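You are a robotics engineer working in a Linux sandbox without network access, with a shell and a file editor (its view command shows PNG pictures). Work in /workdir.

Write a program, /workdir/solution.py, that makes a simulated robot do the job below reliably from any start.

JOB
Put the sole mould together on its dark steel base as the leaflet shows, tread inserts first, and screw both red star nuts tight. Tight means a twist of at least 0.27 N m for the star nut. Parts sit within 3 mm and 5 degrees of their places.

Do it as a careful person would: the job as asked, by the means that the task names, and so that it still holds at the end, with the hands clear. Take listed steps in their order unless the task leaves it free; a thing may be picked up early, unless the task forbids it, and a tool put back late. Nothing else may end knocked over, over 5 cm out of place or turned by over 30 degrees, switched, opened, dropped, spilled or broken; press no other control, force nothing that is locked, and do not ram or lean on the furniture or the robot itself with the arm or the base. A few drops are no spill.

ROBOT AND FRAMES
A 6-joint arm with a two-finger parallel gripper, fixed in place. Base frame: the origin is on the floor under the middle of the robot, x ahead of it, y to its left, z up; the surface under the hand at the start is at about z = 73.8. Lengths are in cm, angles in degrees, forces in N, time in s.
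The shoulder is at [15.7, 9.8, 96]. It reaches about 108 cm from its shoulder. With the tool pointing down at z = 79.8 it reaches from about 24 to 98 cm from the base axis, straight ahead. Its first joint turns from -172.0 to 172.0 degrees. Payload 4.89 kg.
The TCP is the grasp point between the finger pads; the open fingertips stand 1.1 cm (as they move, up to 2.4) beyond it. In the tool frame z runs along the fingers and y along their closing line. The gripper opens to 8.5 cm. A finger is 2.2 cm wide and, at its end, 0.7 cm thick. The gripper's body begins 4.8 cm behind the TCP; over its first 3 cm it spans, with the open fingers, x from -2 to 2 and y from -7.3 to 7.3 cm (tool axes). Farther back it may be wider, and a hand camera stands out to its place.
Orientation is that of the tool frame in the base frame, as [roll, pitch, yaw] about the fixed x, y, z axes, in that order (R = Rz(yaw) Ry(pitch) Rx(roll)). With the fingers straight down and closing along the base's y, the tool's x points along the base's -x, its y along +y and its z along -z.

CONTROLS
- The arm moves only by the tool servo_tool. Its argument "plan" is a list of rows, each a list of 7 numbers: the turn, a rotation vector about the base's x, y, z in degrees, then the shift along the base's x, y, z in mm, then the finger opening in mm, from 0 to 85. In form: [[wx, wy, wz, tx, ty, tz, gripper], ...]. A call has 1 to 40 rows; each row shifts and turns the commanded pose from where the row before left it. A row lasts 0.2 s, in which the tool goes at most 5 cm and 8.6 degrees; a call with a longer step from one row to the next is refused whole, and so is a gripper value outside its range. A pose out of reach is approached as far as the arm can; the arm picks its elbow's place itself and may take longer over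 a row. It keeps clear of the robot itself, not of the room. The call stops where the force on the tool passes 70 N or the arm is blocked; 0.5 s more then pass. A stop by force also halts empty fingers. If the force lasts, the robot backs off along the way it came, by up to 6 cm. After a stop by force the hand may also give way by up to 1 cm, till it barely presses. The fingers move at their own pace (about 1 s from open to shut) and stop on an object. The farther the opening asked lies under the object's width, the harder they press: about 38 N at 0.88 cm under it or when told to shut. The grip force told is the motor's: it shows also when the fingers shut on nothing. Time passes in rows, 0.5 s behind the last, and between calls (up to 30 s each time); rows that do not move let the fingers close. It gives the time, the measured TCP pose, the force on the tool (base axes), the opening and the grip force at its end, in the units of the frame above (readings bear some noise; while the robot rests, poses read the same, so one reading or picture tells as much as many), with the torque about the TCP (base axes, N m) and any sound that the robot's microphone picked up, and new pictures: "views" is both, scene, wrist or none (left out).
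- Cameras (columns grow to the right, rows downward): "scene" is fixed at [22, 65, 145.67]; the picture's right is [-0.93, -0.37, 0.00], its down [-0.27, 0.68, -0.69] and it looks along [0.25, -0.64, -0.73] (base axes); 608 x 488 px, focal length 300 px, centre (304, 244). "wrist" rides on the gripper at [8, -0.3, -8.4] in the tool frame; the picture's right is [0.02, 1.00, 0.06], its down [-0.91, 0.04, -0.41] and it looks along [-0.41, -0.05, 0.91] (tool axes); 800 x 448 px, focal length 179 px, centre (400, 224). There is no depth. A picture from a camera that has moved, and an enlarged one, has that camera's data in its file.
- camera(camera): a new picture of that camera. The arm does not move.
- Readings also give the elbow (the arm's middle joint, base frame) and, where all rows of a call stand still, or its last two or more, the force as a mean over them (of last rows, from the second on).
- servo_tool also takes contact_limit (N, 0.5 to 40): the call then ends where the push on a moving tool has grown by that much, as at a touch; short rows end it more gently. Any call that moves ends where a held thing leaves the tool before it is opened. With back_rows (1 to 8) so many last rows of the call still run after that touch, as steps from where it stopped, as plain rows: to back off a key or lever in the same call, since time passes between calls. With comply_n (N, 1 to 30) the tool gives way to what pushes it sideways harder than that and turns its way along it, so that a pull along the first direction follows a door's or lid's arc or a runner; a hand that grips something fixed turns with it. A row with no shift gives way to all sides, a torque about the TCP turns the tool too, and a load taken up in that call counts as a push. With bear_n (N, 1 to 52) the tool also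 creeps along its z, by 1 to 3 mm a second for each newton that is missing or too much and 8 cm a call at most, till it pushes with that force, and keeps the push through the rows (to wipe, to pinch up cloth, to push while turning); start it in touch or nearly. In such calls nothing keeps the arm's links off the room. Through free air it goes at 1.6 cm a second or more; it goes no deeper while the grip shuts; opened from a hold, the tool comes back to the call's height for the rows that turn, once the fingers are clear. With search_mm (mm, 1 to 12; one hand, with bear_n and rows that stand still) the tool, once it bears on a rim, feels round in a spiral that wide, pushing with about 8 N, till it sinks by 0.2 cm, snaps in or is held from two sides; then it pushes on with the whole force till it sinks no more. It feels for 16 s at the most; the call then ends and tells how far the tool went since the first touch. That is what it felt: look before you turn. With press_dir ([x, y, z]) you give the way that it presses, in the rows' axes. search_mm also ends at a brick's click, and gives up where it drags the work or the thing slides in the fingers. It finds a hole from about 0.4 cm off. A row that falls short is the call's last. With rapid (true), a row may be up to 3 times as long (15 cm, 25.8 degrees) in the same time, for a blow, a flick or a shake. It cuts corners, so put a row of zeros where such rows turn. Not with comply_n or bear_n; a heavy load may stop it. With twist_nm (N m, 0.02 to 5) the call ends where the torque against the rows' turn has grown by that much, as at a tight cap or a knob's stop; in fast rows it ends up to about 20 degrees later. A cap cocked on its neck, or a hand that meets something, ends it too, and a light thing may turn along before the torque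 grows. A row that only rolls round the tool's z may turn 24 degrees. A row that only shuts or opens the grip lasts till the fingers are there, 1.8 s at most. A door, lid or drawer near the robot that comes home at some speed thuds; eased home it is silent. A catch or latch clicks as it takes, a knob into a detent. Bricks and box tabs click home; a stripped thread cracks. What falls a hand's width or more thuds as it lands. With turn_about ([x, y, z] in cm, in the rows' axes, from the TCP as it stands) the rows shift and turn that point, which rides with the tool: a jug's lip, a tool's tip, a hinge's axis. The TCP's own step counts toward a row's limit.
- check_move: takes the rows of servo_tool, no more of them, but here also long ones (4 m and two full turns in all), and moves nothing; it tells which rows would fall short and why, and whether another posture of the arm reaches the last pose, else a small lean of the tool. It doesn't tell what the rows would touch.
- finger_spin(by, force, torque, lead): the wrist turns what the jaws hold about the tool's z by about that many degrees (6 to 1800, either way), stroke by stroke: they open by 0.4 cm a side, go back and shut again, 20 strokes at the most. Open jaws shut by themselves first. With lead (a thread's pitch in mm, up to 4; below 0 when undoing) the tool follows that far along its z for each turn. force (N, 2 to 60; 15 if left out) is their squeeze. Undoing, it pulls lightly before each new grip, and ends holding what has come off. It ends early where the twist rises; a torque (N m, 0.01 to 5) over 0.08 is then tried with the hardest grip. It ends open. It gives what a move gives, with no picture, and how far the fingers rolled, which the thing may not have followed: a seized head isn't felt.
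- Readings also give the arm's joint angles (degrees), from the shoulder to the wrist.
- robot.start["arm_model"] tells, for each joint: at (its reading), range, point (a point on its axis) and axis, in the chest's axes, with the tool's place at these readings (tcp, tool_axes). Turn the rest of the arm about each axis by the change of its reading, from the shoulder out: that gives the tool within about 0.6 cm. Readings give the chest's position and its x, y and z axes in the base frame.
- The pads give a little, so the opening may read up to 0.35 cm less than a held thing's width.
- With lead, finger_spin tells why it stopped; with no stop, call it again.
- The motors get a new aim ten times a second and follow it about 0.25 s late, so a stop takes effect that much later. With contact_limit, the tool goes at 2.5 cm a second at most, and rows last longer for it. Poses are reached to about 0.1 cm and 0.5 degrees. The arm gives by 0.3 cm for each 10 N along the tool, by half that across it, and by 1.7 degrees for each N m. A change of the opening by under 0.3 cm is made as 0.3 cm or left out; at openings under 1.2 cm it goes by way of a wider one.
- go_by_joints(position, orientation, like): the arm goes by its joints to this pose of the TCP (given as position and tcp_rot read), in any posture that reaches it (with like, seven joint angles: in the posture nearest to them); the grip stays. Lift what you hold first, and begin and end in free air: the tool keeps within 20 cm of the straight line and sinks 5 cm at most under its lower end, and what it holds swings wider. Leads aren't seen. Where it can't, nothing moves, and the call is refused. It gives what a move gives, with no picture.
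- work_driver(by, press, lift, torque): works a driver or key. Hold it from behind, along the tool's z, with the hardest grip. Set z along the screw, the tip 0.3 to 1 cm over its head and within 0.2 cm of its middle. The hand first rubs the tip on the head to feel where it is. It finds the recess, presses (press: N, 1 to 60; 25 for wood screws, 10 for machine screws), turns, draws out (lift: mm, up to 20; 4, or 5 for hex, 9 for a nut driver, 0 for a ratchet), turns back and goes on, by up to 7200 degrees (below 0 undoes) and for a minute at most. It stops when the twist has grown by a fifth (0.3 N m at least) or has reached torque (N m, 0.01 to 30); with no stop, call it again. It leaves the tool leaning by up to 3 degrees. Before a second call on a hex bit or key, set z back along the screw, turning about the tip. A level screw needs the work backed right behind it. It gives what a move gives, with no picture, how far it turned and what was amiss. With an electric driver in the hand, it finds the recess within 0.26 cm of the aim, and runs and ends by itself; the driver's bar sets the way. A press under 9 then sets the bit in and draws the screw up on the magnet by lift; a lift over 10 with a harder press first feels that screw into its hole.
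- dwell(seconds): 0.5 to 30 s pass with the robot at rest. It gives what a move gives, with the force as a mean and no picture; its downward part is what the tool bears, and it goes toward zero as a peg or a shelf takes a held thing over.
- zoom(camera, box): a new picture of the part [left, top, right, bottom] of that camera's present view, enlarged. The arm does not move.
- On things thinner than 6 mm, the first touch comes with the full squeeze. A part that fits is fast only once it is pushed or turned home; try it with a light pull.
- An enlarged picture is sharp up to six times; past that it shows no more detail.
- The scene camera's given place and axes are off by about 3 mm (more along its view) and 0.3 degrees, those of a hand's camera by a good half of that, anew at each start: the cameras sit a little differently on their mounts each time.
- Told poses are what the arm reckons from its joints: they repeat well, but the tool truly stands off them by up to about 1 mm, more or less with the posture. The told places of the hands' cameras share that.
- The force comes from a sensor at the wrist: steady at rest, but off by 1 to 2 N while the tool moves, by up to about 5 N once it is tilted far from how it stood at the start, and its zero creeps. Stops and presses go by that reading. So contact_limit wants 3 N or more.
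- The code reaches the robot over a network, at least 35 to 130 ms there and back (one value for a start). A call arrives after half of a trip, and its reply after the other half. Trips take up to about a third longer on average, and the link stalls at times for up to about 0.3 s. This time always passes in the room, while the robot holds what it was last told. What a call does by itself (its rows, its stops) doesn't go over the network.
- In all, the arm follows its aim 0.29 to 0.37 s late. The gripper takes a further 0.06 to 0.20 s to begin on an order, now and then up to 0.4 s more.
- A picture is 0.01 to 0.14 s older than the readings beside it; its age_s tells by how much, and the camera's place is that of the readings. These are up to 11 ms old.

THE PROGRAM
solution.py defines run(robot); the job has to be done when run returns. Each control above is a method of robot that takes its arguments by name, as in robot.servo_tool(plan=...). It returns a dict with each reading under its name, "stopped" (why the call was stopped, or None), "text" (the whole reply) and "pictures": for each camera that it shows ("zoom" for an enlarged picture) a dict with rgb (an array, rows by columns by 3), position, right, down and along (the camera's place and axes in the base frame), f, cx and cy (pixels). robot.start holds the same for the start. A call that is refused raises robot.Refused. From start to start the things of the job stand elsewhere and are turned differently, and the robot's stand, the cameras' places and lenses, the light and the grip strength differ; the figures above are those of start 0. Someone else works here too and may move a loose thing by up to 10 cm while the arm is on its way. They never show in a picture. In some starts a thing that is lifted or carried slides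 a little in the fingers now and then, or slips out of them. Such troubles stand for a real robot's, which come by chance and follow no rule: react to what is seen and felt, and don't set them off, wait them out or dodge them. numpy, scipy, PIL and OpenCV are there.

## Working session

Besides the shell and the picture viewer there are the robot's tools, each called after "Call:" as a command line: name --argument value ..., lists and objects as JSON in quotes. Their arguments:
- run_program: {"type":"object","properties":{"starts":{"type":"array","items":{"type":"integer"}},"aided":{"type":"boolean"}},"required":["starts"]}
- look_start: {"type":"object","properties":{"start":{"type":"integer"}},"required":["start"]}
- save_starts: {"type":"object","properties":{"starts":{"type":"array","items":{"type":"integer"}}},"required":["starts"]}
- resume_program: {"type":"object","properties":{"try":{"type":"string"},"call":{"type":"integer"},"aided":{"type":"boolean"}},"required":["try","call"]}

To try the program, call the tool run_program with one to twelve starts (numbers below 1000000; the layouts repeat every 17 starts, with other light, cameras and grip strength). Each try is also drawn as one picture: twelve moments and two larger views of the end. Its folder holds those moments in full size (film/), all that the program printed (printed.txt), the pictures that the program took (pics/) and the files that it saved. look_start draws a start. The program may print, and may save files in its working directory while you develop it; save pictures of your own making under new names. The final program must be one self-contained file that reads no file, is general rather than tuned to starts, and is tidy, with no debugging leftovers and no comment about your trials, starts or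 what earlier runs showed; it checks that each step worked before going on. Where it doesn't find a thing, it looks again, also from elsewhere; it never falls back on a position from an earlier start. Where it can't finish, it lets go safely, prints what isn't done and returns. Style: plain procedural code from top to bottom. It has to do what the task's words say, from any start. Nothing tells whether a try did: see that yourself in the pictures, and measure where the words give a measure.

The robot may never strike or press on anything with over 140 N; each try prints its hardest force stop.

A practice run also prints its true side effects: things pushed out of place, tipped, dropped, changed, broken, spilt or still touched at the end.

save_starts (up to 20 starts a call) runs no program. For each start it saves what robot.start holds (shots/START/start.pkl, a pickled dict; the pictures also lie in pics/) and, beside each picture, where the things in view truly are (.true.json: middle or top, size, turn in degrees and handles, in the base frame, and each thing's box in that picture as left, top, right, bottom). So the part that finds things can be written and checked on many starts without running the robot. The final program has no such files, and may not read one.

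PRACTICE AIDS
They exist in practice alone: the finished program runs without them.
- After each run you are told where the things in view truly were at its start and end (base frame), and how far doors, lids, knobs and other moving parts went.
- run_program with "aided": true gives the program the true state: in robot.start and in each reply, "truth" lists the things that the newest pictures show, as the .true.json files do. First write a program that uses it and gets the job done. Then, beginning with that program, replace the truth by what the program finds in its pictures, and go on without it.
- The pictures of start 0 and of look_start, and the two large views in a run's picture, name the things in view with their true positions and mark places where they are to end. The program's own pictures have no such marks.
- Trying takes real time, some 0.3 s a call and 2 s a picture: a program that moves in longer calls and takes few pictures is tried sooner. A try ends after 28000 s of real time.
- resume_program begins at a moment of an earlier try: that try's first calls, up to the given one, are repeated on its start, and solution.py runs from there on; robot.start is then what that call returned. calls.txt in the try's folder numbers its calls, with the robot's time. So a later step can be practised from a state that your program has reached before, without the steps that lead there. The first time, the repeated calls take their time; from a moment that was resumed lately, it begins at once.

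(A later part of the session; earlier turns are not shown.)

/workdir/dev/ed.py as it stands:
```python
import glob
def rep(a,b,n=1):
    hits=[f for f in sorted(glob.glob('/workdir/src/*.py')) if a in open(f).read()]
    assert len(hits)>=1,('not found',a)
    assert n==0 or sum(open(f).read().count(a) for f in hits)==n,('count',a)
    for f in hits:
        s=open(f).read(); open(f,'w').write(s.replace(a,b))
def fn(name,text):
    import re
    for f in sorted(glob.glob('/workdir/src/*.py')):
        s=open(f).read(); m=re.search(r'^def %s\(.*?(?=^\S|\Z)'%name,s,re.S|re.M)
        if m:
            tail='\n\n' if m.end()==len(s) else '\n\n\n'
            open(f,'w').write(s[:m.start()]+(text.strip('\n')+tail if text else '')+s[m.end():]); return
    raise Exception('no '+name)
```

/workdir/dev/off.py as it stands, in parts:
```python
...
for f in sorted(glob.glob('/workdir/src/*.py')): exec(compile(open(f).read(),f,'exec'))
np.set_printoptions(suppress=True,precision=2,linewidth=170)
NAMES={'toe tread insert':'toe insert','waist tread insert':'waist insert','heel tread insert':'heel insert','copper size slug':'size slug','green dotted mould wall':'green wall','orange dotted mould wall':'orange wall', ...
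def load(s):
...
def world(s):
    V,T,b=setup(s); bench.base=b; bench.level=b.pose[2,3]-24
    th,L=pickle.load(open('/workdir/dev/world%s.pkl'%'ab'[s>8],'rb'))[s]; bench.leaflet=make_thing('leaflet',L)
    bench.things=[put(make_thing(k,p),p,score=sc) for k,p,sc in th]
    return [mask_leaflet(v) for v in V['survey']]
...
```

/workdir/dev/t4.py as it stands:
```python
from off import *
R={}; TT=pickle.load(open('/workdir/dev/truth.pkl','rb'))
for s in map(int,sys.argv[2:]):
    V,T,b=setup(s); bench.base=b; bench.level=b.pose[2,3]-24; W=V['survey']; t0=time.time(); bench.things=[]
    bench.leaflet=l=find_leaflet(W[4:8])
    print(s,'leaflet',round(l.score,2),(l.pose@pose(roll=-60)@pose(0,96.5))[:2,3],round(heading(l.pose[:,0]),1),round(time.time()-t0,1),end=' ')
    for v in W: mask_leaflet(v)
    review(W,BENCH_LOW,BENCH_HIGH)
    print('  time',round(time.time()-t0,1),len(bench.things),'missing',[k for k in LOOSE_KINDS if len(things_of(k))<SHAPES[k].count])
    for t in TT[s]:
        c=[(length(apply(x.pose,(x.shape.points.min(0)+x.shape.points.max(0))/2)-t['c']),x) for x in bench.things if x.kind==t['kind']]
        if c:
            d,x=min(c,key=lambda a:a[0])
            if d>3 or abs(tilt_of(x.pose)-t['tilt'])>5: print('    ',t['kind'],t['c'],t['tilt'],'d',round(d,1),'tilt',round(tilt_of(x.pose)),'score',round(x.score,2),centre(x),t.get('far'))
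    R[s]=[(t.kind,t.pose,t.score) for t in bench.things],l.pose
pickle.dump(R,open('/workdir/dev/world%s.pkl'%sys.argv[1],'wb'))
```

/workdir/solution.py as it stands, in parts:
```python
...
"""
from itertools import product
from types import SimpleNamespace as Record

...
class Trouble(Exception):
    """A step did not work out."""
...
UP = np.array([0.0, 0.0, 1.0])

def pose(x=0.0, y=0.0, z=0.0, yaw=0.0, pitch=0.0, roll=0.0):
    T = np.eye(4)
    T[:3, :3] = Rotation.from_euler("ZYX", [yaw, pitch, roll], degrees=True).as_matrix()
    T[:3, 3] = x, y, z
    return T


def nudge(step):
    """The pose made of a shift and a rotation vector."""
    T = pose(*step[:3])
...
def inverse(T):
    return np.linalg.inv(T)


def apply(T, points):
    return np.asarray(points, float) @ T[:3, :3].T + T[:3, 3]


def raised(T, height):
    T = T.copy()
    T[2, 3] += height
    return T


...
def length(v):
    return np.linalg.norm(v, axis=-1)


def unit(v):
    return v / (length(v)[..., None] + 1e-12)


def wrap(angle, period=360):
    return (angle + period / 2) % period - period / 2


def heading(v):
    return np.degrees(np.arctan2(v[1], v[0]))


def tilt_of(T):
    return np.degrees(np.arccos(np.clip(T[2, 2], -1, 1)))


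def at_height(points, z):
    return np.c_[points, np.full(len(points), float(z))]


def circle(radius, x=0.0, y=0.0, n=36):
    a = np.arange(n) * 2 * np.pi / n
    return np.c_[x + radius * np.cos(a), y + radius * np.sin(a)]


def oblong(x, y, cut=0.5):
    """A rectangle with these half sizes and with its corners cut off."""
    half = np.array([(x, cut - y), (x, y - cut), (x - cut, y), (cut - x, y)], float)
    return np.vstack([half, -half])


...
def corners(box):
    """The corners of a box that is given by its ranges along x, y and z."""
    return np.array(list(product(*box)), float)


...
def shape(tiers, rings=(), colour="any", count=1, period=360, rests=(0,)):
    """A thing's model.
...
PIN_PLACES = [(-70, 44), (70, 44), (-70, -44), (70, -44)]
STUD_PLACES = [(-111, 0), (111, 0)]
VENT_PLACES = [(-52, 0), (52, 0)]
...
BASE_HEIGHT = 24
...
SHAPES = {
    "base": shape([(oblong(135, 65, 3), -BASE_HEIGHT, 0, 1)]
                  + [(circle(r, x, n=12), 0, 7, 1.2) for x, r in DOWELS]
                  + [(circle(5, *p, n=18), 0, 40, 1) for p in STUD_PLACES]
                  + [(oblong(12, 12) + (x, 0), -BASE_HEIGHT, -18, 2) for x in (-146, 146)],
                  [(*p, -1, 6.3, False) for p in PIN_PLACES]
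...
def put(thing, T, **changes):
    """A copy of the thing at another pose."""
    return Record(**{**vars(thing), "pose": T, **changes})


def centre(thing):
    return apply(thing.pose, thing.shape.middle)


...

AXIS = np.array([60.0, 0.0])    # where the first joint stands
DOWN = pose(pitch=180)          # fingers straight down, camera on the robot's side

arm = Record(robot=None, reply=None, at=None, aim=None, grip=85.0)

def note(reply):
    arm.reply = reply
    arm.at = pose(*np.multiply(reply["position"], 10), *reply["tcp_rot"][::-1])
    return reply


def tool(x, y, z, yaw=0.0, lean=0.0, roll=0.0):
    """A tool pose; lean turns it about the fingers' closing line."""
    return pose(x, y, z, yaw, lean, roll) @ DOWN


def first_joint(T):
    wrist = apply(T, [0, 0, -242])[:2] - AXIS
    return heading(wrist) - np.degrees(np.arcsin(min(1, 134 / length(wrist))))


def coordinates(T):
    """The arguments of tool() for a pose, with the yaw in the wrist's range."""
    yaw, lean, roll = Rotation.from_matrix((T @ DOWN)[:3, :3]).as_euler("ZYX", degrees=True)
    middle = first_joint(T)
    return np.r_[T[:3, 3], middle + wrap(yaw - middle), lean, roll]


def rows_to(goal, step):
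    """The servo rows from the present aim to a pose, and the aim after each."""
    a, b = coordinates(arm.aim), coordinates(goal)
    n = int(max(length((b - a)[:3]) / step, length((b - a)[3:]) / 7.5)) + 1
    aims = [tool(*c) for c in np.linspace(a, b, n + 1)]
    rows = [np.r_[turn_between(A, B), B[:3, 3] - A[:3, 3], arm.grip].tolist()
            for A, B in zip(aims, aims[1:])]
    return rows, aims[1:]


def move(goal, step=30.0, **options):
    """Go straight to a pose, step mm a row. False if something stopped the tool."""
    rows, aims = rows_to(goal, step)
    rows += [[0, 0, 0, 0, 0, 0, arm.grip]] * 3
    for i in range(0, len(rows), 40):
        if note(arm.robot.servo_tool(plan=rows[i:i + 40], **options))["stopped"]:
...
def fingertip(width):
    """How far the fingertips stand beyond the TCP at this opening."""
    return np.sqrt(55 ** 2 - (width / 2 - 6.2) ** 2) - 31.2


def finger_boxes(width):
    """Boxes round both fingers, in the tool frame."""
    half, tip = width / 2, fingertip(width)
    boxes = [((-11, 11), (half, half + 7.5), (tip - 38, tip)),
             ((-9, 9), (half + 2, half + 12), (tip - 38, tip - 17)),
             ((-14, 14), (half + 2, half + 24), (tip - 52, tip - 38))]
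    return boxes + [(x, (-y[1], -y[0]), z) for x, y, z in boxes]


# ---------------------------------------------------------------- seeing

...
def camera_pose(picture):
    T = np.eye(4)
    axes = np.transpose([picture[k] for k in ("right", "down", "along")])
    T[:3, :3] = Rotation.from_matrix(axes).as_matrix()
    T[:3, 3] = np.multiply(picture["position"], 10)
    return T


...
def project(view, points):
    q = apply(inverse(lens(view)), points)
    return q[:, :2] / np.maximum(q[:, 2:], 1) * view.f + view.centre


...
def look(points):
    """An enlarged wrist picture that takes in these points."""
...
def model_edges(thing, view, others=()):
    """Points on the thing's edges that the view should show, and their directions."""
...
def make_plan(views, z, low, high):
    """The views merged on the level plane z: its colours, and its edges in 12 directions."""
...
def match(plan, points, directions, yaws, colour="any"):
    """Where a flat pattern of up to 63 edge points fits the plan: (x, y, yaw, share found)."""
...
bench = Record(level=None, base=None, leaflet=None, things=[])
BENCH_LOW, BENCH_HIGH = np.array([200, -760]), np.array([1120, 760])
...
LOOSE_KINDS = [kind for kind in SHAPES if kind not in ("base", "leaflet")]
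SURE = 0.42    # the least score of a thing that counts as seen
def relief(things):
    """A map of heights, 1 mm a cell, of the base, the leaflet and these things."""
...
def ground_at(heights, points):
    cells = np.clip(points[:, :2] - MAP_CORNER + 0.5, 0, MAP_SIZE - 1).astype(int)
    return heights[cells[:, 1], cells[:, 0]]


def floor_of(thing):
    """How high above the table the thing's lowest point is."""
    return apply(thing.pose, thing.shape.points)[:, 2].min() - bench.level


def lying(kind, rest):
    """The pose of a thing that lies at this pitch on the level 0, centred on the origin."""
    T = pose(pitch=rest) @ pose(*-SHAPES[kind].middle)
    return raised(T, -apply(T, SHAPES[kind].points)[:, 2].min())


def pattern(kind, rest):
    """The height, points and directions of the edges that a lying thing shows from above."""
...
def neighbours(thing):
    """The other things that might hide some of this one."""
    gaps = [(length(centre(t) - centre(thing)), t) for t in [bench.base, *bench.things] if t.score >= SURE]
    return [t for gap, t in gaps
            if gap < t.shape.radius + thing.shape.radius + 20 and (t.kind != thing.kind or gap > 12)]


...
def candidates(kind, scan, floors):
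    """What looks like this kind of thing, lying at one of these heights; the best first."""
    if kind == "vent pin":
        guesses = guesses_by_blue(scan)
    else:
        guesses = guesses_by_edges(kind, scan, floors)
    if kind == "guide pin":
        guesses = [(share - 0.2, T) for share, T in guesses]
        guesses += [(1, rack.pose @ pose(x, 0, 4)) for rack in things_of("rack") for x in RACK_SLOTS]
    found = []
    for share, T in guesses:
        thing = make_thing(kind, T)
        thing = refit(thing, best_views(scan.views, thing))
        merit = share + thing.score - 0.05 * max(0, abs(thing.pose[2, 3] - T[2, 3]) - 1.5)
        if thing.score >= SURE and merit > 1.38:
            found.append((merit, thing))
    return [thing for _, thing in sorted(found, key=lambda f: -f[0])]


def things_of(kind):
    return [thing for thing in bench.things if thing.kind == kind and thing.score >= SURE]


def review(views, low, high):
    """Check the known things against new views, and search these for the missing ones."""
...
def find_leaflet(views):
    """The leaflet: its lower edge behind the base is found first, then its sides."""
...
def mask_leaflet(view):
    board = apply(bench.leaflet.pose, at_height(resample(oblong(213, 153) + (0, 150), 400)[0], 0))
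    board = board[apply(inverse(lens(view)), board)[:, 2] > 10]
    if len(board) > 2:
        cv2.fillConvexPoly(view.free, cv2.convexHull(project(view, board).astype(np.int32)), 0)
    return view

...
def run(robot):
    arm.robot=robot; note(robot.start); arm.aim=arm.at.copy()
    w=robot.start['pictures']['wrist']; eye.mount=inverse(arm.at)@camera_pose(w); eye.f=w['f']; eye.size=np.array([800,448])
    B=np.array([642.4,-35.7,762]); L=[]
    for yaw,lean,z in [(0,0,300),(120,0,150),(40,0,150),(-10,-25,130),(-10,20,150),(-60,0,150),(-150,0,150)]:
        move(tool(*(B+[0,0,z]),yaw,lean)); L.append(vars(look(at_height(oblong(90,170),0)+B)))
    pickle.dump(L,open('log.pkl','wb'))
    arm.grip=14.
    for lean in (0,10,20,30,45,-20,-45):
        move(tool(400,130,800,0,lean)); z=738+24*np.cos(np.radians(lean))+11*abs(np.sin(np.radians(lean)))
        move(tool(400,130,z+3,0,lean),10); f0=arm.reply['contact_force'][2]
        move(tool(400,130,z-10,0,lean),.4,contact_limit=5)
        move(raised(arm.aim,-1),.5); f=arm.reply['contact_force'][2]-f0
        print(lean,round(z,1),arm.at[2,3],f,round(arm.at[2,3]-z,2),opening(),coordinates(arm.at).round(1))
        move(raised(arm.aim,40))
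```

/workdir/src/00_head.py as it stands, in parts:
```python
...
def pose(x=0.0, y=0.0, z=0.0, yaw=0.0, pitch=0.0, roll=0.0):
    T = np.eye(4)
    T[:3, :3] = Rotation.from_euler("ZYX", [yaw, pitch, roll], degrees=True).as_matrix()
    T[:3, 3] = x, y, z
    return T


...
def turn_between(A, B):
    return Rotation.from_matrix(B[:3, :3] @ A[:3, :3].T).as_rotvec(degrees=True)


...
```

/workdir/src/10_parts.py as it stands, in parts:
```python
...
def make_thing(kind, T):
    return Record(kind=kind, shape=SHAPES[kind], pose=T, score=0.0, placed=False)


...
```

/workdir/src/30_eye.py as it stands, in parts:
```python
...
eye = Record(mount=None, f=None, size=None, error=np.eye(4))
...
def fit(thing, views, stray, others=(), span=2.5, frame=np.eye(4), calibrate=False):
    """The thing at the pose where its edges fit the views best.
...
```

Call:
run_program --starts '[0]'

```text
start 0: the program ran to its end; ended at 101 s after 49 calls; force stops 0; side effects: none; picture: runs/010_start0/film.png
truly, at the start (base frame, cm): toe tread insert middle [72.8, 40.5, 74.2], turned -149.0 degrees; waist tread insert middle [55.5, 34.2, 74.2], turned -34.0 degrees; heel tread insert middle [93.9, 25.7, 74.2], turned 10.0 degrees; copper size slug middle [55.4, -8.9, 74.4], turned 26.0 degrees; green dotted mould wall middle [67.2, 22.8, 74.5], turned -115.0 degrees; orange dotted mould wall middle [71.4, -46.2, 74.5], turned 67.0 degrees; mould top plate middle [53.5, -35.8, 75.0], turned 167.0 degrees; guide pin middle [82.7, 34.2, 76.7], turned 174.0 degrees; guide pin middle [82.2, 29.2, 76.7], turned 174.0 degrees; sprue bush middle [92.6, 39.8, 75.4], turned -55.0 degrees; clamp collar middle [49.0, 0.8, 74.2], turned 75.0 degrees; guide pin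 middle [81.2, -30.0, 76.7], turned 174.0 degrees; guide pin middle [80.7, -34.9, 76.7], turned 174.0 degrees; vent pin middle [72.8, -50.8, 74.8], turned 131.0 degrees; clamp collar middle [90.0, 35.9, 74.2], turned -80.0 degrees; star nut middle [74.4, 10.5, 74.8], turned 82.0 degrees
truly, at the end (base frame, cm): toe tread insert middle [72.8, 40.5, 74.2], turned -149.0 degrees; waist tread insert middle [55.5, 34.2, 74.2], turned -34.0 degrees; heel tread insert middle [93.9, 25.7, 74.2], turned 10.0 degrees; copper size slug middle [55.4, -8.9, 74.4], turned 26.0 degrees; green dotted mould wall middle [67.2, 22.8, 74.5], turned -115.0 degrees; orange dotted mould wall middle [71.4, -46.2, 74.5], turned 67.0 degrees; mould top plate middle [53.5, -35.8, 75.0], turned 167.0 degrees; guide pin middle [82.7, 34.2, 76.7], turned 174.0 degrees; guide pin middle [82.2, 29.2, 76.7], turned 174.0 degrees; sprue bush middle [92.6, 39.8, 75.4], turned -55.0 degrees; clamp collar middle [49.0, 0.8, 74.2], turned 75.0 degrees; guide pin middle [81.2, -30.0, 76.7], turned 174.0 degrees; guide pin middle [80.7, -34.9, 76.7], turned 174.0 degrees; vent pin middle [72.8, -50.8, 74.8], turned 131.0 degrees; clamp collar middle [90.0, 35.9, 74.2], turned -80.0 degrees; star nut middle [74.4, 10.5, 74.8], turned 82.0 degrees
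0 762.0 761.8000000000001 2.4 -0.2 14.5 [4.004e+02 1.301e+02 7.618e+02 1.000e-01 0.000e+00 0.000e+00]
10 763.5 763.3 2.5999999999999996 -0.25 14.5 [4.005e+02 1.298e+02 7.633e+02 1.000e-01 9.800e+00 2.000e-01]
20 764.3 764.3000000000001 3.2 -0.01 14.5 [ 4.004e+02  1.304e+02  7.643e+02 -3.000e-01  2.000e+01  0.000e+00]
30 764.3 764.0999999999999 3.7 -0.18 14.5 [3.996e+02 1.295e+02 7.641e+02 2.000e-01 3.020e+01 0.000e+00]
45 762.7 762.5 3.6 -0.25 14.5 [ 3.996e+02  1.302e+02  7.625e+02 -3.000e-01  4.500e+01  0.000e+00]
-20 764.3 763.9 2.4 -0.41 14.5 [ 4.000e+02  1.304e+02  7.639e+02 -1.000e-01 -1.990e+01 -3.000e-01]
-45 762.7 790.0 -0.40000000000000013 27.25 14.5 [ 3.996e+02  1.303e+02  7.900e+02 -1.000e-01 -2.300e+01 -4.000e-01]
```

```bash
cd /workdir && tail -8 runs/010_start0/calls.txt | cut -c1-400; cat > dev/t7.py <<'E'
from off import *
W=[Record(**v) for v in pickle.load(open('/workdir/runs/010_start0/log.pkl','rb'))]
b=make_thing('base',pose(642.4,-35.7,761,-95.8))
for sp in(4,1.5): b=fit(b,W,(9,9,10,.01,.01,5),span=sp,calibrate=True)
print(b.score,b.pose[:3,3],eye.error[:3,3],turn_between(np.eye(4),eye.error))
for v in W:
    c=fit(b,[v],(9,9,.01,.01,.01,5)); d=fit(b,[v],(9,9,9,.01,.01,5)); print(round(c.score,2),(c.pose-b.pose)[:3,3],turn_between(b.pose,c.pose),(d.pose-b.pose)[:3,3])
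E
python dev/t7.py
```

```text
42 84.5 s servo_tool
43 86.4 s servo_tool
44 88.0 s servo_tool
45 88.8 s servo_tool
46 89.8 s servo_tool
47 97.7 s servo_tool
48 99.5 s servo_tool
49 101.1 s servo_tool
0.7795717795717796 [642.34 -35.55 761.94] [-0.58  1.3   1.69] [ 0.29  0.12 -0.1 ]
0.91 [-0.03  0.04 -0.  ] [ 0.   -0.   -0.02] [ 0.06 -0.06 -0.45]
0.73 [-0.03  0.01  0.  ] [ 0.    0.   -0.01] [ 0.01 -0.01  0.17]
0.72 [0.04 0.27 0.  ] [ 0.   -0.   -0.01] [0.03 0.26 0.06]
0.82 [-0.05 -0.1  -0.  ] [ 0.    0.   -0.03] [ 0.   -0.1  -0.11]
0.8 [-0.05 -0.15  0.  ] [ 0.   -0.    0.01] [-0.05 -0.15  0.06]
0.68 [0.15 0.01 0.  ] [0. 0. 0.] [0.14 0.1  0.2 ]
0.75 [0.01 0.04 0.  ] [0.   0.   0.05] [ 0.    0.03 -0.02]
```

```bash
cd /workdir/dev && python - <<'E'
from ed import *
fn('finger_boxes','''
def finger_boxes(width):
    """Boxes round both fingers, in the tool frame."""
    half, tip = width / 2, fingertip(width)
    boxes = [((-11, 11), (half, half + 7.5), (tip - 38, tip)),
             ((-9, 9), (half + 2, half + 12), (tip - 38, tip - 17)),
             ((-14, 14), (half + 2, half + 24), (tip - 52, tip - 38)),
             ((-20, 20), (half + 2, half / 2 + 52), (-78, tip - 52))]
    return boxes + [(x, (-y[1], -y[0]), z) for x, y, z in boxes]
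''')
fn('opening','''
def settle(goal):
    """Go to a pose nearby, and take out the error that the joints' friction leaves."""
    move(goal, 10)
    for _ in range(3):
        error = (goal - arm.at)[:2, 3]
        if not 0.2 < length(error) < 2:
            break
        move(pose(*error) @ arm.aim)


def set_grip(width):
    arm.grip = float(np.clip(width, 0, 85))
    note(arm.robot.servo_tool(plan=[[0, 0, 0, 0, 0, 0, arm.grip]] * 4))


def opening():
    return 10 * arm.reply["gripper_width"]
''')
fn('first_joint','''
def first_joint(T):
    wrist = apply(T, WRIST)[:2] - SHOULDER[:2]
    return heading(wrist) - np.degrees(np.arcsin(min(1, OFFSET / length(wrist))))


def forearm_end(T):
    """Both ends of the link between the forearm and the wrist, for a tool pose."""
    sideways = pose(yaw=first_joint(T))[:3, 1]
    outer = apply(T, WRIST) + 100 * unit(np.cross(sideways, T[:3, 2]))
    return outer - OFFSET * sideways, outer


def reachable(T):
    stretch = forearm_end(T)[0] - SHOULDER
    return length(stretch) < 808 and length(stretch[:2]) > 165


def within_reach(T):
    """The pose, shifted towards the middle of the arm's range until the arm gets there."""
    out = T[:2, 3] - SHOULDER[:2]
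    for radius in np.linspace(length(out), 550, 100):
        shifted = pose(*unit(out) * radius - out) @ T
        if reachable(shifted):
            break
    return shifted
''')
rep('''AXIS = np.array([60.0, 0.0])    # where the first joint stands
DOWN = pose(pitch=180)          # fingers straight down, camera on the robot's side
''','''SHOULDER = np.array([60, 0, 960])    # where the first two joints' axes meet
WRIST = np.array([0, 0, -242])       # where the last two meet, in the tool frame
OFFSET = 134                         # how far the wrist stands out of the arm's plane
DOWN = pose(pitch=180)               # fingers straight down, camera on the robot's side
''')
rep("grip=85.0)","grip=85.0, held=None, hold=None)")
rep('''        merit = share + thing.score - 0.05 * max(0, abs(thing.pose[2, 3] - T[2, 3]) - 1.5)
''','''        behind = apply(pose(roll=60) @ inverse(bench.leaflet.pose), centre(thing))[1] > 190
        strayed = max(0, abs(thing.pose[2, 3] - T[2, 3]) - 1.5)
        merit = share + thing.score - 0.05 * strayed - 0.3 * behind - 0.08 * (tilt_of(T) > 1)
''')
rep("from itertools import product\n","from functools import lru_cache\nfrom itertools import product\n")
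fn('pose','''
def pose(x=0.0, y=0.0, z=0.0, yaw=0.0, pitch=0.0, roll=0.0):
    a, b, c = np.cos(np.radians([yaw, pitch, roll]))
    p, q, r = np.sin(np.radians([yaw, pitch, roll]))
    return np.array([[a * b, a * q * r - p * c, a * q * c + p * r, x],
                     [p * b, p * q * r + a * c, p * q * c - a * r, y],
                     [-q, b * r, b * c, z],
                     [0, 0, 0, 1]])
''')
E
cd ..; cat > src/50_plan.py <<'E'

# ---------------------------------------------------------------- planning

def handling(depth, floor, drop, face, places=((0, 0, 90, 0),)):
    """How a part is handled.

    It slides by depth into its seat, where the fingers have room down to floor (in its
    own z), and may be let go up to drop above it. It is gripped within the heights face,
    at one of the places (x, y, heading of the closing line, cost).
    """
    return Record(depth=depth, floor=floor, drop=drop, face=face, places=places)


HANDLING = {
    "heel insert": handling(7, 0, 2, (0, 9), [(-48, 0, 90, 0), (-54, 0, 0, 3)]),
    "waist insert": handling(7, 0, 2, (0, 9), [(4, 15.5, 0, 0), (4, -15.5, 0, 0), (-3, 0, 90, 3)]),
    "toe insert": handling(7, 0, 2, (0, 9), [(48, 0, 90, 0), (58, 0, 0, 3)]),
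    "size slug": handling(9, 9, 5, (0, 13)),
    "guide pin": handling(20, 20, 5, (30, 48)),
    "orange wall": handling(30, 9, 6, (0, 14), [(-15, 40, 90, 0), (-45, 40, 90, 5), (40, 40, 90, 5)]),
    "green wall": handling(30, 9, 6, (0, 14), [(-4, -40, 90, 0), (-45, -40, 90, 5), (27, -40, 90, 3)]),
    "top plate": handling(26, 8, 1, (8, 24), [(0, 0, 90, 0), (0, 0, 0, 3)]),
    "vent pin": handling(8, 8, 4.5, (8, 19)),
    "sprue bush": handling(22, 22, 10, (22, 32)),
    "collar": handling(18, 0, 5, (0, 9)),
    "star nut": handling(9, 0, 1, (9, 21), [(0, 0, 0, 0), (0, 0, 90, 4)]),
}
LEANS = (0, -10, 10, -20, 20, -30, 30, -37, 37, -45, 45, -53, 53)


def box_points(boxes, step):
    points = []
    for box in boxes:
        grid = corners([np.linspace(a, b, int((b - a) / step) + 2) for a, b in box])
        points.append(grid[((grid == grid.min(0)) | (grid == grid.max(0))).any(1)])
    return np.vstack(points)


HAND = box_points([((-20, 20), (-73, 73), (-78, -48)), ((-40, 40), (-45, 45), (-150, -68)),
                   ((30, 112), (-32, 32), (-122, -70)), ((-72, -38), (-35, 35), (-130, -73)),
                   ((-45, 45), (-45, 45), (-290, -130))], 20)
KNUCKLE = box_points([[(-45, 45)] * 3], 25)


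@lru_cache
def finger_points(width):
    boxes = finger_boxes(width)
    return np.vstack([box_points(boxes[::4], 4), box_points(boxes, 9)])


def arm_points(T):
    """Points on the hand, without its fingers, and on the wrist."""
    return np.vstack([apply(T, HAND)] + [KNUCKLE + p for p in np.linspace(*forearm_end(T), 3)])


def obstacles(*without):
    """The relief without some things, widened by a tight, a safe and a wide margin."""
    heights = relief([t for t in bench.things if not any(t is w for w in without)])
    discs = [cv2.getStructuringElement(cv2.MORPH_ELLIPSE, (n, n)) for n in (3, 9, 25)]
    tight, safe, wide = (cv2.dilate(heights, disc) for disc in discs)
    return Record(tight=tight, safe=safe, wide=wide)


def headroom(heights, points):
    return (points[:, 2] - ground_at(heights, points)).min()


def stance(T, width, room):
    """The cost of gripping or letting go at a tool pose, and how far each finger may open."""
    twist = abs(wrap(heading(T[:, 1]) - 90 - first_joint(T)))
    lean = 180 - tilt_of(T)
    if (lean < 55 and twist < 160 - lean and reachable(T) and reachable(raised(T, 30))
            and headroom(room.wide, arm_points(T)) > 3):
        for gap, heights, cost in ((6, room.safe, 0), (3, room.safe, 1), (3, room.tight, 3),
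                                   (1.6, room.tight, 6)):
            openings = round(width), min(85, round(width + 2 * gap))
            if all(headroom(heights, apply(T, finger_points(w))) > 0 for w in openings):
                return cost + twist / 120 + lean / 10, gap
    return np.inf, 0


def pad_place(frame, turned, bottom, how, ending):
    """Where the fingertips best stand to grip along the z axis of a frame.

    They stay above the height bottom. ending is the frame's pose once the part is put
    down, over a floor at 0. Gives the cost, the tips' middle, and the fall at the end.
    """
    line = apply(frame, np.arange(how.face[0] + 0.5, how.face[1])[:, None] * UP)
    tips = line.mean(0) + apply(turned, corners([range(-16, 17, 2), [0], range(-14, 13)]))
    on_pad = (line - tips[:, None]) @ turned[:3, :3]
    covered = ((abs(on_pad[..., 0]) < 11) & (on_pad[..., 2] < 0)).sum(1)
    ends = tips[:, None] + np.outer((-11, 11), turned[:3, 0])
    drop = np.maximum(0, 1 - apply(ending @ inverse(frame), ends)[..., 2].min(1))
    cost = 30 / (covered + 0.1) + 0.3 * drop + 0.05 * length(tips - line.mean(0))
    cost[(covered < 4) | (drop > how.drop) | (ends[..., 2].min(1) < bottom + 1.1)] = np.inf
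    return cost.min(), tips[cost.argmin()], drop[cost.argmin()]


def grips(part, ending, how):
    """The ways to grip a part that is to be put down at the pose ending; the cheapest first."""
    form = part.shape
    tier = next(t for t in form.tiers if t.low <= np.mean(how.face) <= t.high)
    bottom = bench.level + floor_of(part)
    ways = []
    for spin, (x, y, line, cost) in product(range(0, 360, form.period or 15), how.places):
        start, place = part.pose @ pose(yaw=spin), pose(x, y, 0, line - 90)
        rim = apply(inverse(place), tier.points)
        across = rim[abs(rim[:, 0]) <= 11, 1]
        width = np.ptp(across)
        place = place @ pose(y=across.min() + width / 2)
        frame = start @ place
        if abs(frame[2, 1]) > 0.14 or abs((ending @ place)[2, 1]) > 0.14:
            continue
        for side, lean in product((-90, 90), LEANS):
            yaw = heading(frame[:, 1]) + side
            turned = tool(0, 0, 0, yaw, lean)
            if tilt_of(ending @ inverse(start) @ turned) < 125:
                continue
            pad_cost, tip, drop = pad_place(frame, turned, bottom, how, ending @ place)
            rolls = (0, -5, 5, -10, 10) if form.period else (0,)
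            for roll, lift in product(rolls, (0, 2) if pad_cost < 5 else (0,)):
                z = lift + (width / 2 + 11) * np.sin(np.radians(abs(roll)))
                square, T = (tool(*tip + z * UP, yaw, lean, r) @ pose(z=-fingertip(width)) for r in (0, roll))
                ways.append(Record(cost=cost + pad_cost + lift + abs(roll) + abs(lean) / 10, pick=T,
                                   start=start, hold=inverse(square) @ start, width=width,
                                   drop=max(0, drop - lift * (tilt_of(start) < 45))))
    return sorted((way for way in ways if way.cost < np.inf), key=lambda way: way.cost)


def plan_move(part, target, *without):
    """The cheapest way to take the part to one of the target's poses, or None."""
    room = obstacles(part, *without)
    ending = raised(target.poses[0], -target.floor)
    best = Record(cost=np.inf)
    endings = {}
    for way in grips(part, ending, target.how):
        if way.cost >= best.cost:
            break
        if target.screwed and tilt_of(way.hold) < 177:
            continue
        pick_cost, way.gap = stance(way.pick, way.width, room)
        way.cost += pick_cost
        if way.cost < best.cost:
            key = tuple(way.hold.round(1).flat)
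            if key not in endings:
                tools = [raised(goal @ inverse(way.hold), way.drop) for goal in target.poses]
                endings[key] = min((*stance(T, way.width, room), i) for i, T in enumerate(tools))
            end_cost, way.end_gap, i = endings[key]
            way.cost, way.goal = way.cost + end_cost, target.poses[i]
            best = min(best, way, key=lambda w: w.cost)
    return best if best.cost < np.inf else None


def seat_target(kind, seat):
    period, how = SHAPES[kind].period, HANDLING[kind]
    return Record(poses=[seat @ pose(yaw=yaw) for yaw in range(0, 360, period or 15)],
                  floor=seat[2, 3] + how.floor, how=how, screwed=kind == "star nut")


def table_target(part, rest, keep_from=None):
    """The freest place on the table near the base, for the part lying at this pitch."""
    free = (relief(bench.things) < bench.level + 1).astype(np.uint8)
    spots = apply(bench.base.pose, corners([range(-340, 341, 20), range(-200, 61, 20), [0]]))
    space = np.minimum(ground_at(cv2.distanceTransform(free, cv2.DIST_L2, 5), spots), part.shape.radius + 70)
    x, y, _ = spots[np.argmax(space - 0.15 * abs(length((spots - SHOULDER)[:, :2]) - 560))]
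    poses = [pose(x, y, bench.level, yaw) @ lying(part.kind, rest) for yaw in range(0, 360, 15)]
    how = Record(**{**vars(HANDLING[part.kind]), "depth": 0, "drop": 3})
    return Record(poses=poses, floor=bench.level, how=how, screwed=False)


def route(goal):
    """Poses that lead from the present one to the goal, over and round the obstacles."""
    room = obstacles(arm.held)
    fingers = np.vstack([finger_points(round(w)) for w in (opening(), arm.grip)])
    if arm.held:
        fingers = np.vstack([fingers, apply(arm.hold, arm.held.shape.points)])
    routes = []
    for back in (0, 60, 120, 200):
        front = bench.leaflet.pose[0, 3] - back
        stops = [pose(min(0, front - T[0, 3])) @ T for T in (arm.aim, goal) if back]
        stops = [arm.aim, *stops, goal]
        height = bench.level
        for A, B in zip(stops, stops[1:]):
            for T in between(A, B, 15):
                low = apply(T, fingers)
                spare = min(headroom(room.wide, low) - 12, headroom(room.wide, arm_points(T)) - 5,
                            low[:, 2].min() - bench.level - 42)
                height = max(height, T[2, 3] - spare)
        stops = [within_reach(raised(T, max(0, height - T[2, 3]))) for T in stops]
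        routes.append((height + 0.3 * back, stops + [goal]))
    return min(routes, key=lambda r: r[0])[1]

E
cat > src/60_look.py <<'E'

# ---------------------------------------------------------------- looking around

def travel(goal):
    if not move(*route(goal), step=25 if arm.held else 45):
        raise Trouble("the arm was stopped on its way: " + arm.reply["stopped"])


def look_at(point, radius):
    """A view of what lies within this radius of a point, and the corners of that patch."""
    view = mask_leaflet(look(point + at_height(circle(radius), 0)))
    return view, point[:2] - radius, point[:2] + radius


def find_base():
    """Find the base, and calibrate the camera on it from all sides."""
    _, points, directions = pattern("base", 0)
    for x, y in ((620, 0), (620, -180), (620, 180), (480, 0), (740, 0)):
        move(tool(x, y, 1070))
        middle = np.array([x, y, 762])
        views = [look(middle + at_height(oblong(150, 300), 0))]
        guesses = []
        for z in range(748, 777, 7):
            plan = make_plan(views, z, middle[:2] - (220, 380), middle[:2] + (220, 380))
            guesses += [(share, pose(u, v, z, yaw))
                        for u, v, yaw, share in match(plan, points, directions, np.arange(0, 360, 0.8))[:1]]
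        share, T = max(guesses, key=lambda guess: guess[0], default=(0, None))
        if share > 0.85:
            break
    else:
        raise Trouble("the base was not found")
    base = fit(make_thing("base", T), views, (5, 5, 10, 0.01, 0.01, 5))
    for yaw, lean in ((120, 0), (40, 0), (0, -20), (0, 20), (-60, 0), (-150, 0)):
        x, y, z = base.pose[:3, 3]
        move(tool(x, y, z + 150, first_joint(tool(x, y, z)) + yaw + 12, lean) @ pose(-25))
        views.append(look(apply(base.pose, base.shape.points)))
    for span in (4, 1.5):
        base = fit(base, views, (9, 9, 10, 0.01, 0.01, 5), span=span, calibrate=True)
    if base.score < 0.5:
        raise Trouble("the camera could not be calibrated on the base")
    bench.base, bench.level = base, base.pose[2, 3] - BASE_HEIGHT
    print('base', base.score, base.pose[:3, 3], heading(base.pose[:, 0]), eye.error[:3, 3], turn_between(np.eye(4), eye.error))  #DBG


def survey(shift=0):
    """Look over the whole table; shift moves the places from which it is seen."""
    views = []
    for bearing, radius in ((44, 470), (42, 770), (15, 770), (-15, 770), (-42, 770), (-44, 470), (0, 470)):
        radial = pose(*SHOULDER[:2], bench.level, bearing + 7 * shift) @ pose(radius + 35 * abs(shift))
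        station = within_reach(radial @ tool(0, 0, 335, 0, -8))
        if bench.leaflet:
            travel(station)
        else:
            move(raised(arm.aim, station[2, 3] - arm.aim[2, 3]), station, step=45)
        for ahead in (-60, 150):
            views.append(look(apply(radial, at_height(circle(1, n=4) * (125, 290) + (ahead, 0), 0))))
    bench.leaflet = bench.leaflet or find_leaflet(views[4:8])
    if not bench.leaflet:
        raise Trouble("the leaflet, which the arm must keep clear of, was not found")
    review([mask_leaflet(view) for view in views], BENCH_LOW, BENCH_HIGH)
    dump_world()  #DBG


def look_from_two_sides(point, radius, height, turn=0):
    """Two views of a patch round a point, from this height, and the patch's corners."""
    views = []
    bearing = heading(point - SHOULDER)
    for side in (-1, 1):
        spot = pose(*point, bearing) @ pose(50) @ pose(yaw=turn) @ pose(0, side * 0.45 * height, height)
        station = within_reach(tool(*spot[:3, 3], bearing))
        points = np.vstack([apply(station, finger_points(85)), arm_points(station)])
        station = within_reach(raised(station, max(0, 25 - headroom(obstacles().wide, points))))
        travel(station)
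        if arm.grip < 85:
            set_grip(85)
        view, low, high = look_at(point, radius)
        views.append(view)
    return views, low, high


def examine(part):
    """Look closely at how a small part lies."""
    views, low, high = look_from_two_sides(centre(part), part.shape.radius + 30, 110)
    scan = Record(views=views, low=low, high=high, plans={})
    found = candidates(part.kind, scan, {0, max(0, round(floor_of(part)))})
    print('  examine', [(round(f.score, 2), round(tilt_of(f.pose)), round(floor_of(f), 1)) for f in found[:6]]); shot('examine', views, found[:1])  #DBG
    part.score = 0.0
    if not found:
        raise Trouble("it is no longer where it was")
    part.pose, part.score = found[0].pose, found[0].score


def locate(kind, seat):
    """The loose part of this kind that is nearest to its seat; looks for it if none is known."""
    for search in range(6):
        loose = [t for t in things_of(kind) if not t.placed]
        if loose:
            return min(loose, key=lambda t: length(centre(t) - seat[:3, 3]))
        if search < 2:
            for lost in [t for t in bench.things if t.kind == kind and not t.placed]:
                review(*look_from_two_sides(np.r_[centre(lost)[:2], bench.level],
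                                            lost.shape.radius + 115, 230, 60 * search))
        elif search < 5:
            survey((1, -1, 0)[search - 2])
    raise Trouble("it was not found")

E
cat > src/70_act.py <<'E'

# ---------------------------------------------------------------- handling parts

def pick(part, way):
    """Take the part in the planned way and lift it clear."""
    width = min(85, way.width + 2 * way.gap)
    travel(within_reach(raised(way.pick, 60)))
    set_grip(max(width, 50))
    before = put(part, part.pose)
    view, low, high = look_at(centre(part), part.shape.radius + 35)
    review([view], low, high)
    shift = centre(part) - centre(before)
    print('  close look', round(part.score, 2), shift, turn_between(before.pose, part.pose)); shot('pick', [view], [part])  #DBG
    moved = length(apply(part.pose, part.shape.points) - apply(before.pose, part.shape.points)).max()
    if part.score < SURE or moved > 4:
        raise Trouble("it is no longer where it was")
    change = part.pose @ inverse(before.pose) if part.shape.period else pose(*shift)
    goal = change @ way.pick
    set_grip(width)
    move(raised(goal, 30))
    settle(raised(goal, 22))
    if not move(raised(arm.aim, -22), step=4, contact_limit=6) and arm.at[2, 3] > goal[2, 3] + 2:
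        part.score = 0.0
        raise Trouble("the fingers met something on the way down")
    print('  at pick', (inverse(goal) @ arm.at)[:3, 3], turn_between(goal, arm.at), arm.reply['contact_force'])  #DBG
    set_grip(way.width - 10)
    print('  gripped', round(opening(), 1), 'of', round(way.width, 1), arm.reply['grip_force'], arm.reply['contact_force'])  #DBG
    if abs(opening() - way.width + 1) > 4.5:
        part.score = 0.0
        set_grip(width)
        raise Trouble("the fingers did not close on it")
    arm.held, arm.hold = part, pose(*(inverse(arm.at) @ goal)[:3, 3] * (1, 0, 1)) @ way.hold
    if not move(raised(arm.aim, 30), step=6):
        raise Trouble("it could not be lifted")
    print('  lifted', round(opening(), 1), arm.reply['contact_force'], arm.reply['ft_torque'])  #DBG


def check_hold():
    """See how the held part sits between the fingers."""
    part = put(arm.held, arm.at @ arm.hold)
    points = apply(part.pose, part.shape.points)
    view = look(points + 8 * unit(points - centre(part)))
    stray = (3, 0.5, 2, 0.5, 10, 3 if part.shape.period else 0.5)
    best = fit(part, [view], stray, frame=arm.at)
    if best.score < 0.6:
        tips = arm.at @ pose(z=fingertip(opening()) - 4)
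        for x, z, pitch in product((-4, 0, 4), (-3, 0, 3, 6), (-30, -15, -6, 0, 6, 15, 30)):
            guess = put(part, tips @ pose(x, 0, z, 0, pitch) @ inverse(tips) @ part.pose)
            guess = fit(guess, [view], stray, frame=arm.at)
            guess.score -= 0.1
            best = max(best, guess, key=lambda thing: thing.score)
    print('  hold', round(best.score, 2), (centre(best) - centre(part)) @ arm.at[:3, :3], turn_between(part.pose, best.pose) @ arm.at[:3, :3], round(opening(), 1)); shot('hold', [view], [best])  #DBG
    if best.score < 0.3:
        raise Trouble("it is not seen between the fingers")
    arm.hold = inverse(arm.at) @ best.pose


def tool_for(goal):
    """The tool pose that puts the held part at the goal."""
    if not arm.held.shape.period:
        goal = goal @ pose(yaw=turn_between(goal, arm.at @ arm.hold) @ goal[:3, 2])
    return goal @ inverse(arm.hold)


def insert(way, target):
    """Lower the held part into its seat, or onto the table."""
    depth = target.how.depth
    travel(raised(way.goal @ inverse(arm.hold), depth + 15))
    for attempt in range(4):
        check_hold()
        goal = tool_for(way.goal)
        move(raised(goal, depth + 8))
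        settle(raised(goal, depth + 3))
        print('  over', (arm.at - goal)[:3, 3], turn_between(goal, arm.at), arm.reply['contact_force'])  #DBG
        move(raised(arm.aim, way.drop - depth - 4), step=1.5, contact_limit=8)
        left = arm.at[2, 3] - goal[2, 3]
        print('  down', (arm.at - goal)[:3, 3], 'drop', round(way.drop, 1), arm.reply['contact_force'], arm.reply['ft_torque'], arm.reply['stopped'])  #DBG
        if left < way.drop + 1.5 or target.screwed:
            return
        move(raised(arm.aim, depth + 10 - left), step=6)
    raise Trouble("it does not go into its seat")


def let_go(gap):
    part = arm.held
    part.pose, arm.held = arm.at @ arm.hold, None
    set_grip(opening() + 2 * gap + 1)
    move(within_reach(raised(arm.aim, 50)), step=10)


def tighten():
    for _ in range(6):
        z = arm.at[2, 3]
        reply = note(arm.robot.finger_spin(by=1800, force=15, torque=0.45, lead=1.5))
        print('  spin', arm.at[2, 3] - z, {k: v for k, v in reply.items() if k not in ('pictures',)})  #DBG
        arm.aim, arm.grip = arm.at.copy(), opening()
        if reply["stopped"]:
            return


def carry(part, target, way):
    """Take the part to its target, and see where it has come to lie."""
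    print(part.kind, 't', arm.reply['time'], 'calls', CALLS[0], 'at', centre(part), 'tilt', round(tilt_of(part.pose)), 'cost', round(way.cost, 1), 'pick', coordinates(way.pick), 'gaps', way.gap, way.end_gap, 'put', coordinates(way.goal @ inverse(way.hold)))  #DBG
    pick(part, way)
    insert(way, target)
    if target.screwed:
        tighten()
    let_go(min(3, way.end_gap))
    expected = put(part, way.goal)
    view, _, _ = look_at(centre(expected), part.shape.radius + 15)
    seen = fit(expected, [view], (0.5, 0.5, 3, 3, 3, 3), neighbours(expected))
    print('  after', round(seen.score, 2), centre(seen) - centre(expected), turn_between(expected.pose, seen.pose)); shot('after', [view], [seen])  #DBG
    part.pose, part.score = seen.pose, seen.score


def is_seated(part, seat):
    points = part.shape.points if part.shape.period > 60 else part.shape.points * UP
    errors = [length(apply(part.pose, points) - apply(goal, points)).max()
              for goal in seat_target(part.kind, seat).poses]
    return part.score >= SURE and min(errors) < 2.5


def install(kind, seat):
    """Get a part of this kind into its seat."""
    for attempt in range(3):
        try:
            part = locate(kind, seat)
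            if kind == "vent pin":
                examine(part)
            if not is_seated(part, seat):
                for target in [seat_target(kind, seat)] + [table_target(part, rest) for rest in part.shape.rests]:
                    way = plan_move(part, target)
                    if way:
                        carry(part, target, way)
                        break
                else:
                    raise Trouble("there is no room to grip it")
            if is_seated(part, seat):
                part.pose, part.placed = seat, True
                return
        except Trouble as trouble:
            print(f"{kind}: {trouble}")
            if arm.held:
                raise
    raise Trouble("it could not be put in its seat")

E
cat > src/80_run.py <<'E'

# ---------------------------------------------------------------- the job

# The leaflet's steps: each part, and its place on the base.
STEPS = ([(kind, (0, 0, 0)) for kind in ("waist insert", "heel insert", "toe insert")]
         + [("size slug", (4, 0, 0))]
         + [("guide pin", (*p, -20)) for p in PIN_PLACES]
         + [("orange wall", (0, 0, 0)), ("green wall", (0, 0, 0)), ("top plate", (0, 0, 14))]
         + [("vent pin", (*p, 14)) for p in VENT_PLACES]
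         + [("sprue bush", (0, 0, 16))]
         + [("collar", (*p, 22)) for p in STUD_PLACES]
         + [("star nut", (*p, 31)) for p in STUD_PLACES])


def run(robot):
    arm.robot = robot
    note(robot.start)
    arm.aim, arm.grip, arm.held = arm.at.copy(), 85.0, None
    done = resume(robot)  #DBG
    try:
        if not done:  #DBG
            picture = robot.start["pictures"]["wrist"]
            eye.mount, eye.error = inverse(arm.at) @ camera_pose(picture), np.eye(4)
            eye.f, eye.size = picture["f"], np.array(picture["rgb"].shape[1::-1])
            bench.leaflet, bench.things = None, []
            find_base()
            survey()
        for kind, place in STEPS[done:]:
            checkpoint(done)  #DBG
            install(kind, bench.base.pose @ pose(*place))
            done += 1
        print("The mould is assembled and both star nuts are tight.")
    except (Trouble, robot.Refused) as trouble:
        print(f"Stopped: {trouble}. Not done: " + ", ".join(kind for kind, _ in STEPS[done:]))
    finish()  #DBG
E
cat > dev/debug.py <<'E'


import pickle, time, os
np.set_printoptions(suppress=True, precision=2, linewidth=200)
CALLS=[0]; SHOTS=[0]; T0=[time.time(), time.process_time()]
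class Counted:
    def __init__(s, r): s.r=r
    def __getattr__(s, n):
        f=getattr(s.r,n)
        if n in('start','Refused'): return f
        def g(**k):
            CALLS[0]+=1; r=f(**k)
            for line in r['text'].split('\n'):
                if 'sound' in line or 'thud' in line: print('   !!',CALLS[0],line[:200])
            if r.get('stopped') and 'contact_limit' not in k and n=='servo_tool': print('   !! stopped',CALLS[0],r['stopped'])
            return r
        return g
def resume(robot):
    arm.robot=Counted(robot)
    if 'STATE' not in globals(): return 0
    import base64
    st=pickle.loads(base64.b64decode(STATE)); vars(eye).update(st['eye']); arm.aim,arm.grip=st['arm']; CALLS[0]=st['calls']
    mk=lambda d: Record(**d,shape=SHAPES[d['kind']])
    bench.level=st['level']; bench.base,bench.leaflet,*bench.things=map(mk,st['things'])
    return st['done']
def checkpoint(done):
    pickle.dump(dict(done=done,eye=vars(eye),arm=(arm.aim,arm.grip),calls=CALLS[0],level=bench.level,
        things=[{k:v for k,v in vars(t).items() if k!='shape'} for t in [bench.base,bench.leaflet,*bench.things]]),open('state%d.pkl'%done,'wb'))
    print('== step',done,'calls',CALLS[0],'real %.0f cpu %.0f'%(time.time()-T0[0],time.process_time()-T0[1]))
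def dump_world():
    print('world',len(bench.things),'leaflet %.2f'%bench.leaflet.score,'missing',[k for k in LOOSE_KINDS if len(things_of(k))<SHAPES[k].count],'odd',[(t.kind,round(tilt_of(t.pose)),round(floor_of(t))) for t in bench.things if tilt_of(t.pose)>3 or abs(floor_of(t))>2.5 and t.kind!='guide pin'],'min score %.2f'%min(t.score for t in bench.things))
def shot(name,views,things):
    for view in views:
        im=view.rgb.copy()
        for t in things:
            P=model_edges(t,view,[] if name=='hold' else neighbours(t))[0]
            if len(P):
                for u in project(view,P): cv2.circle(im,tuple(np.round(u*16).astype(int).tolist()),16,(0,255,0),-1,cv2.LINE_AA,4)
        im[cv2.morphologyEx(view.free,cv2.MORPH_GRADIENT,np.ones((2,2)))>0]=(255,0,255)
        n='d%03d_%s_%s'%(SHOTS[0],name,things[0].kind.replace(' ','') if things else 'none'); SHOTS[0]+=1
        cv2.putText(im,n,(8,22),0,.7,(255,255,0),2); cv2.imwrite(n+'.jpg',im[...,::-1])
        d=dict(vars(view)); d['rgb']=cv2.imencode('.png',view.rgb)[1]; d['free']=cv2.imencode('.png',view.free)[1]
        pickle.dump(dict(view=d,things=[(t.kind,t.pose) for t in things],error=eye.error,hold=arm.hold,width=opening()),open(n+'.pkl','wb'))
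def finish():
    print('END calls',CALLS[0],'real %.0f cpu %.0f'%(time.time()-T0[0],time.process_time()-T0[1]))
E
cat > build.py <<'E'
"""build.py            debug build;  build.py final  clean build;  build.py RUN STEP  resume build"""
import sys,glob,pickle,base64
s=''.join(open(f).read() for f in sorted(glob.glob('/workdir/src/*.py')))
if sys.argv[1:]==['final']: s=''.join(l for l in s.splitlines(True) if '#DBG' not in l)
else:
    s+=open('/workdir/dev/debug.py').read()
    if len(sys.argv)>2:
        b=open(glob.glob(f'/workdir/runs/{sys.argv[1]}/state{sys.argv[2]}.pkl')[0],'rb').read(); s+='STATE=%r\n'%base64.b64encode(b); print('call',pickle.loads(b)['calls'])
open('/workdir/solution.py','w').write(s); compile(s,'solution.py','exec')
E
cd dev; python - <<'E'
from ed import *
fn('rows_to','''
def between(A, B, step):
    """Tool poses on the straight way from A to B, at most step mm apart."""
    a, b = coordinates(A), coordinates(B)
    n = int(max(length((b - a)[:3]) / step, length((b - a)[3:]) / 7.5)) + 1
    return [tool(*c) for c in np.linspace(a, b, n + 1)]
''')
fn('move','''
def move(*goals, step=30, **options):
    """Go straight from pose to pose, step mm a row, and come to rest. False if stopped."""
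    aims = [arm.aim]
    for goal in goals:
        aims += between(aims[-1], goal, step)[1:] + [goal]
    aims += [goals[-1]] * 2
    rows = [np.r_[turn_between(A, B), (B - A)[:3, 3], arm.grip].tolist() for A, B in zip(aims, aims[1:])]
    for i in range(0, len(rows), 40):
        if note(arm.robot.servo_tool(plan=rows[i:i + 40], **options))["stopped"]:
            arm.aim = arm.at.copy()
            return False
    arm.aim = aims[-1]
    return True
''')
rep("    move(goal, 10)\n","    move(goal, step=10)\n")
E
cd ..
sed -i "s/^np.set_printoptions/exec(open('\/workdir\/dev\/debug.py').read())\nnp.set_printoptions/" dev/off.py
(python dev/t4.py a 0 1 2 3 4 5 6 7 8 > /tmp/a.txt &  python dev/t4.py b 9 10 11 12 13 14 15 16 > /tmp/b.txt; wait; cat /tmp/a.txt /tmp/b.txt | grep -v "missing \[\]")
cat > dev/t8.py <<'E'
from off import *
for s in map(int,sys.argv[1:]):
    world(s); t0=time.time(); out=[]
    for kind,place in STEPS:
        seat=bench.base.pose@pose(*place); part=locate(kind,seat)
        for n in range(4):
            for i,target in enumerate([seat_target(kind, seat)] + [table_target(part, rest) for rest in part.shape.rests]):
                way=plan_move(part,target)
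                if way: break
            if not way: out.append(f'{kind}: NONE'); break
            c=coordinates(way.pick); e=coordinates(way.goal@inverse(way.hold))
            if i or abs(c[4:]).max()>1 or way.gap<3 or way.end_gap<3: out.append(f'{kind}:{i} lean {c[4]:.0f}/{c[5]:.0f}>{e[4]:.0f} gap {way.gap}/{way.end_gap} drop {way.drop:.1f}')
            part.pose=way.goal
            if i==0: break
        part.pose,part.placed=seat,True
    print(s,round(time.time()-t0),'; '.join(out))
E
(python dev/t8.py 0 1 2 3 4 5 6 7 8 > /tmp/a.txt &  python dev/t8.py 9 10 11 12 13 14 15 16 > /tmp/b.txt; wait; cat /tmp/a.txt /tmp/b.txt)
```

```text
     vent pin [493.  85. 749.] 180 d 1.6 tilt 0 score 0.96 [491.86  84.93 754.12] None
     vent pin [705. 182. 750.] 90 d 76.8 tilt 90 score 0.87 [630.74 170.04 750.71] 1
     size slug [737. 225. 741.] 0 d 3.3 tilt 0 score 0.73 [739.61 226.95 740.29] None
0 6 heel insert:1 lean -30/10>-30 gap 6/6 drop 0.0; sprue bush:0 lean -20/0>-20 gap 6/6 drop 1.7
1 6 heel insert:0 lean 0/5>0 gap 6/6 drop 0.0; orange wall:0 lean -0/-0>0 gap 1.6/6 drop 5.0
2 6 toe insert:0 lean 0/5>-0 gap 6/3 drop 0.0; green wall:0 lean -10/5>-10 gap 3/6 drop 5.1
3 6 waist insert:0 lean -30/10>-30 gap 6/6 drop 0.0; vent pin:2 lean -0/-0>0 gap 6/6 drop 0.0; vent pin:0 lean 37/0>-53 gap 6/6 drop 3.7
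4 6 
5 6 toe insert:0 lean 10/-10>10 gap 3/6 drop 0.0; collar:0 lean -30/-0>-30 gap 6/6 drop 0.0
6 6 toe insert:0 lean -20/0>-20 gap 6/3 drop 0.0; vent pin:2 lean 53/0>-37 gap 6/6 drop 2.3; vent pin:0 lean 37/0>-53 gap 6/6 drop 3.7
7 6 
8 6 orange wall: NONE
9 6 green wall:0 lean 10/0>10 gap 6/6 drop 5.1; collar:0 lean 10/0>10 gap 6/6 drop 0.0
10 7 waist insert:0 lean -0/-10>0 gap 6/6 drop 0.0; vent pin:0 lean -10/0>-10 gap 3/6 drop 0.0; star nut:1 lean -20/-0>-20 gap 6/6 drop 0.0
11 6 guide pin:0 lean -20/0>-20 gap 6/6 drop 0.0
12 6 waist insert:0 lean -10/0>-10 gap 6/6 drop 0.0
13 6 vent pin:2 lean 53/0>-37 gap 6/6 drop 2.3; vent pin:0 lean 37/0>-53 gap 6/6 drop 3.7; collar:0 lean -30/0>-30 gap 6/6 drop 0.0
14 6 waist insert:0 lean 30/-5>30 gap 6/6 drop 0.0
15 6 heel insert:0 lean -20/-5>-20 gap 6/6 drop 0.0; guide pin:0 lean -10/-0>-10 gap 6/6 drop 0.0; vent pin: NONE
16 6 size slug:0 lean -10/-0>-10 gap 3/6 drop 4.7; vent pin:0 lean -10/0>-10 gap 6/6 drop 0.0
```

```bash
cd /workdir && python build.py
```

```text
(no output)
```

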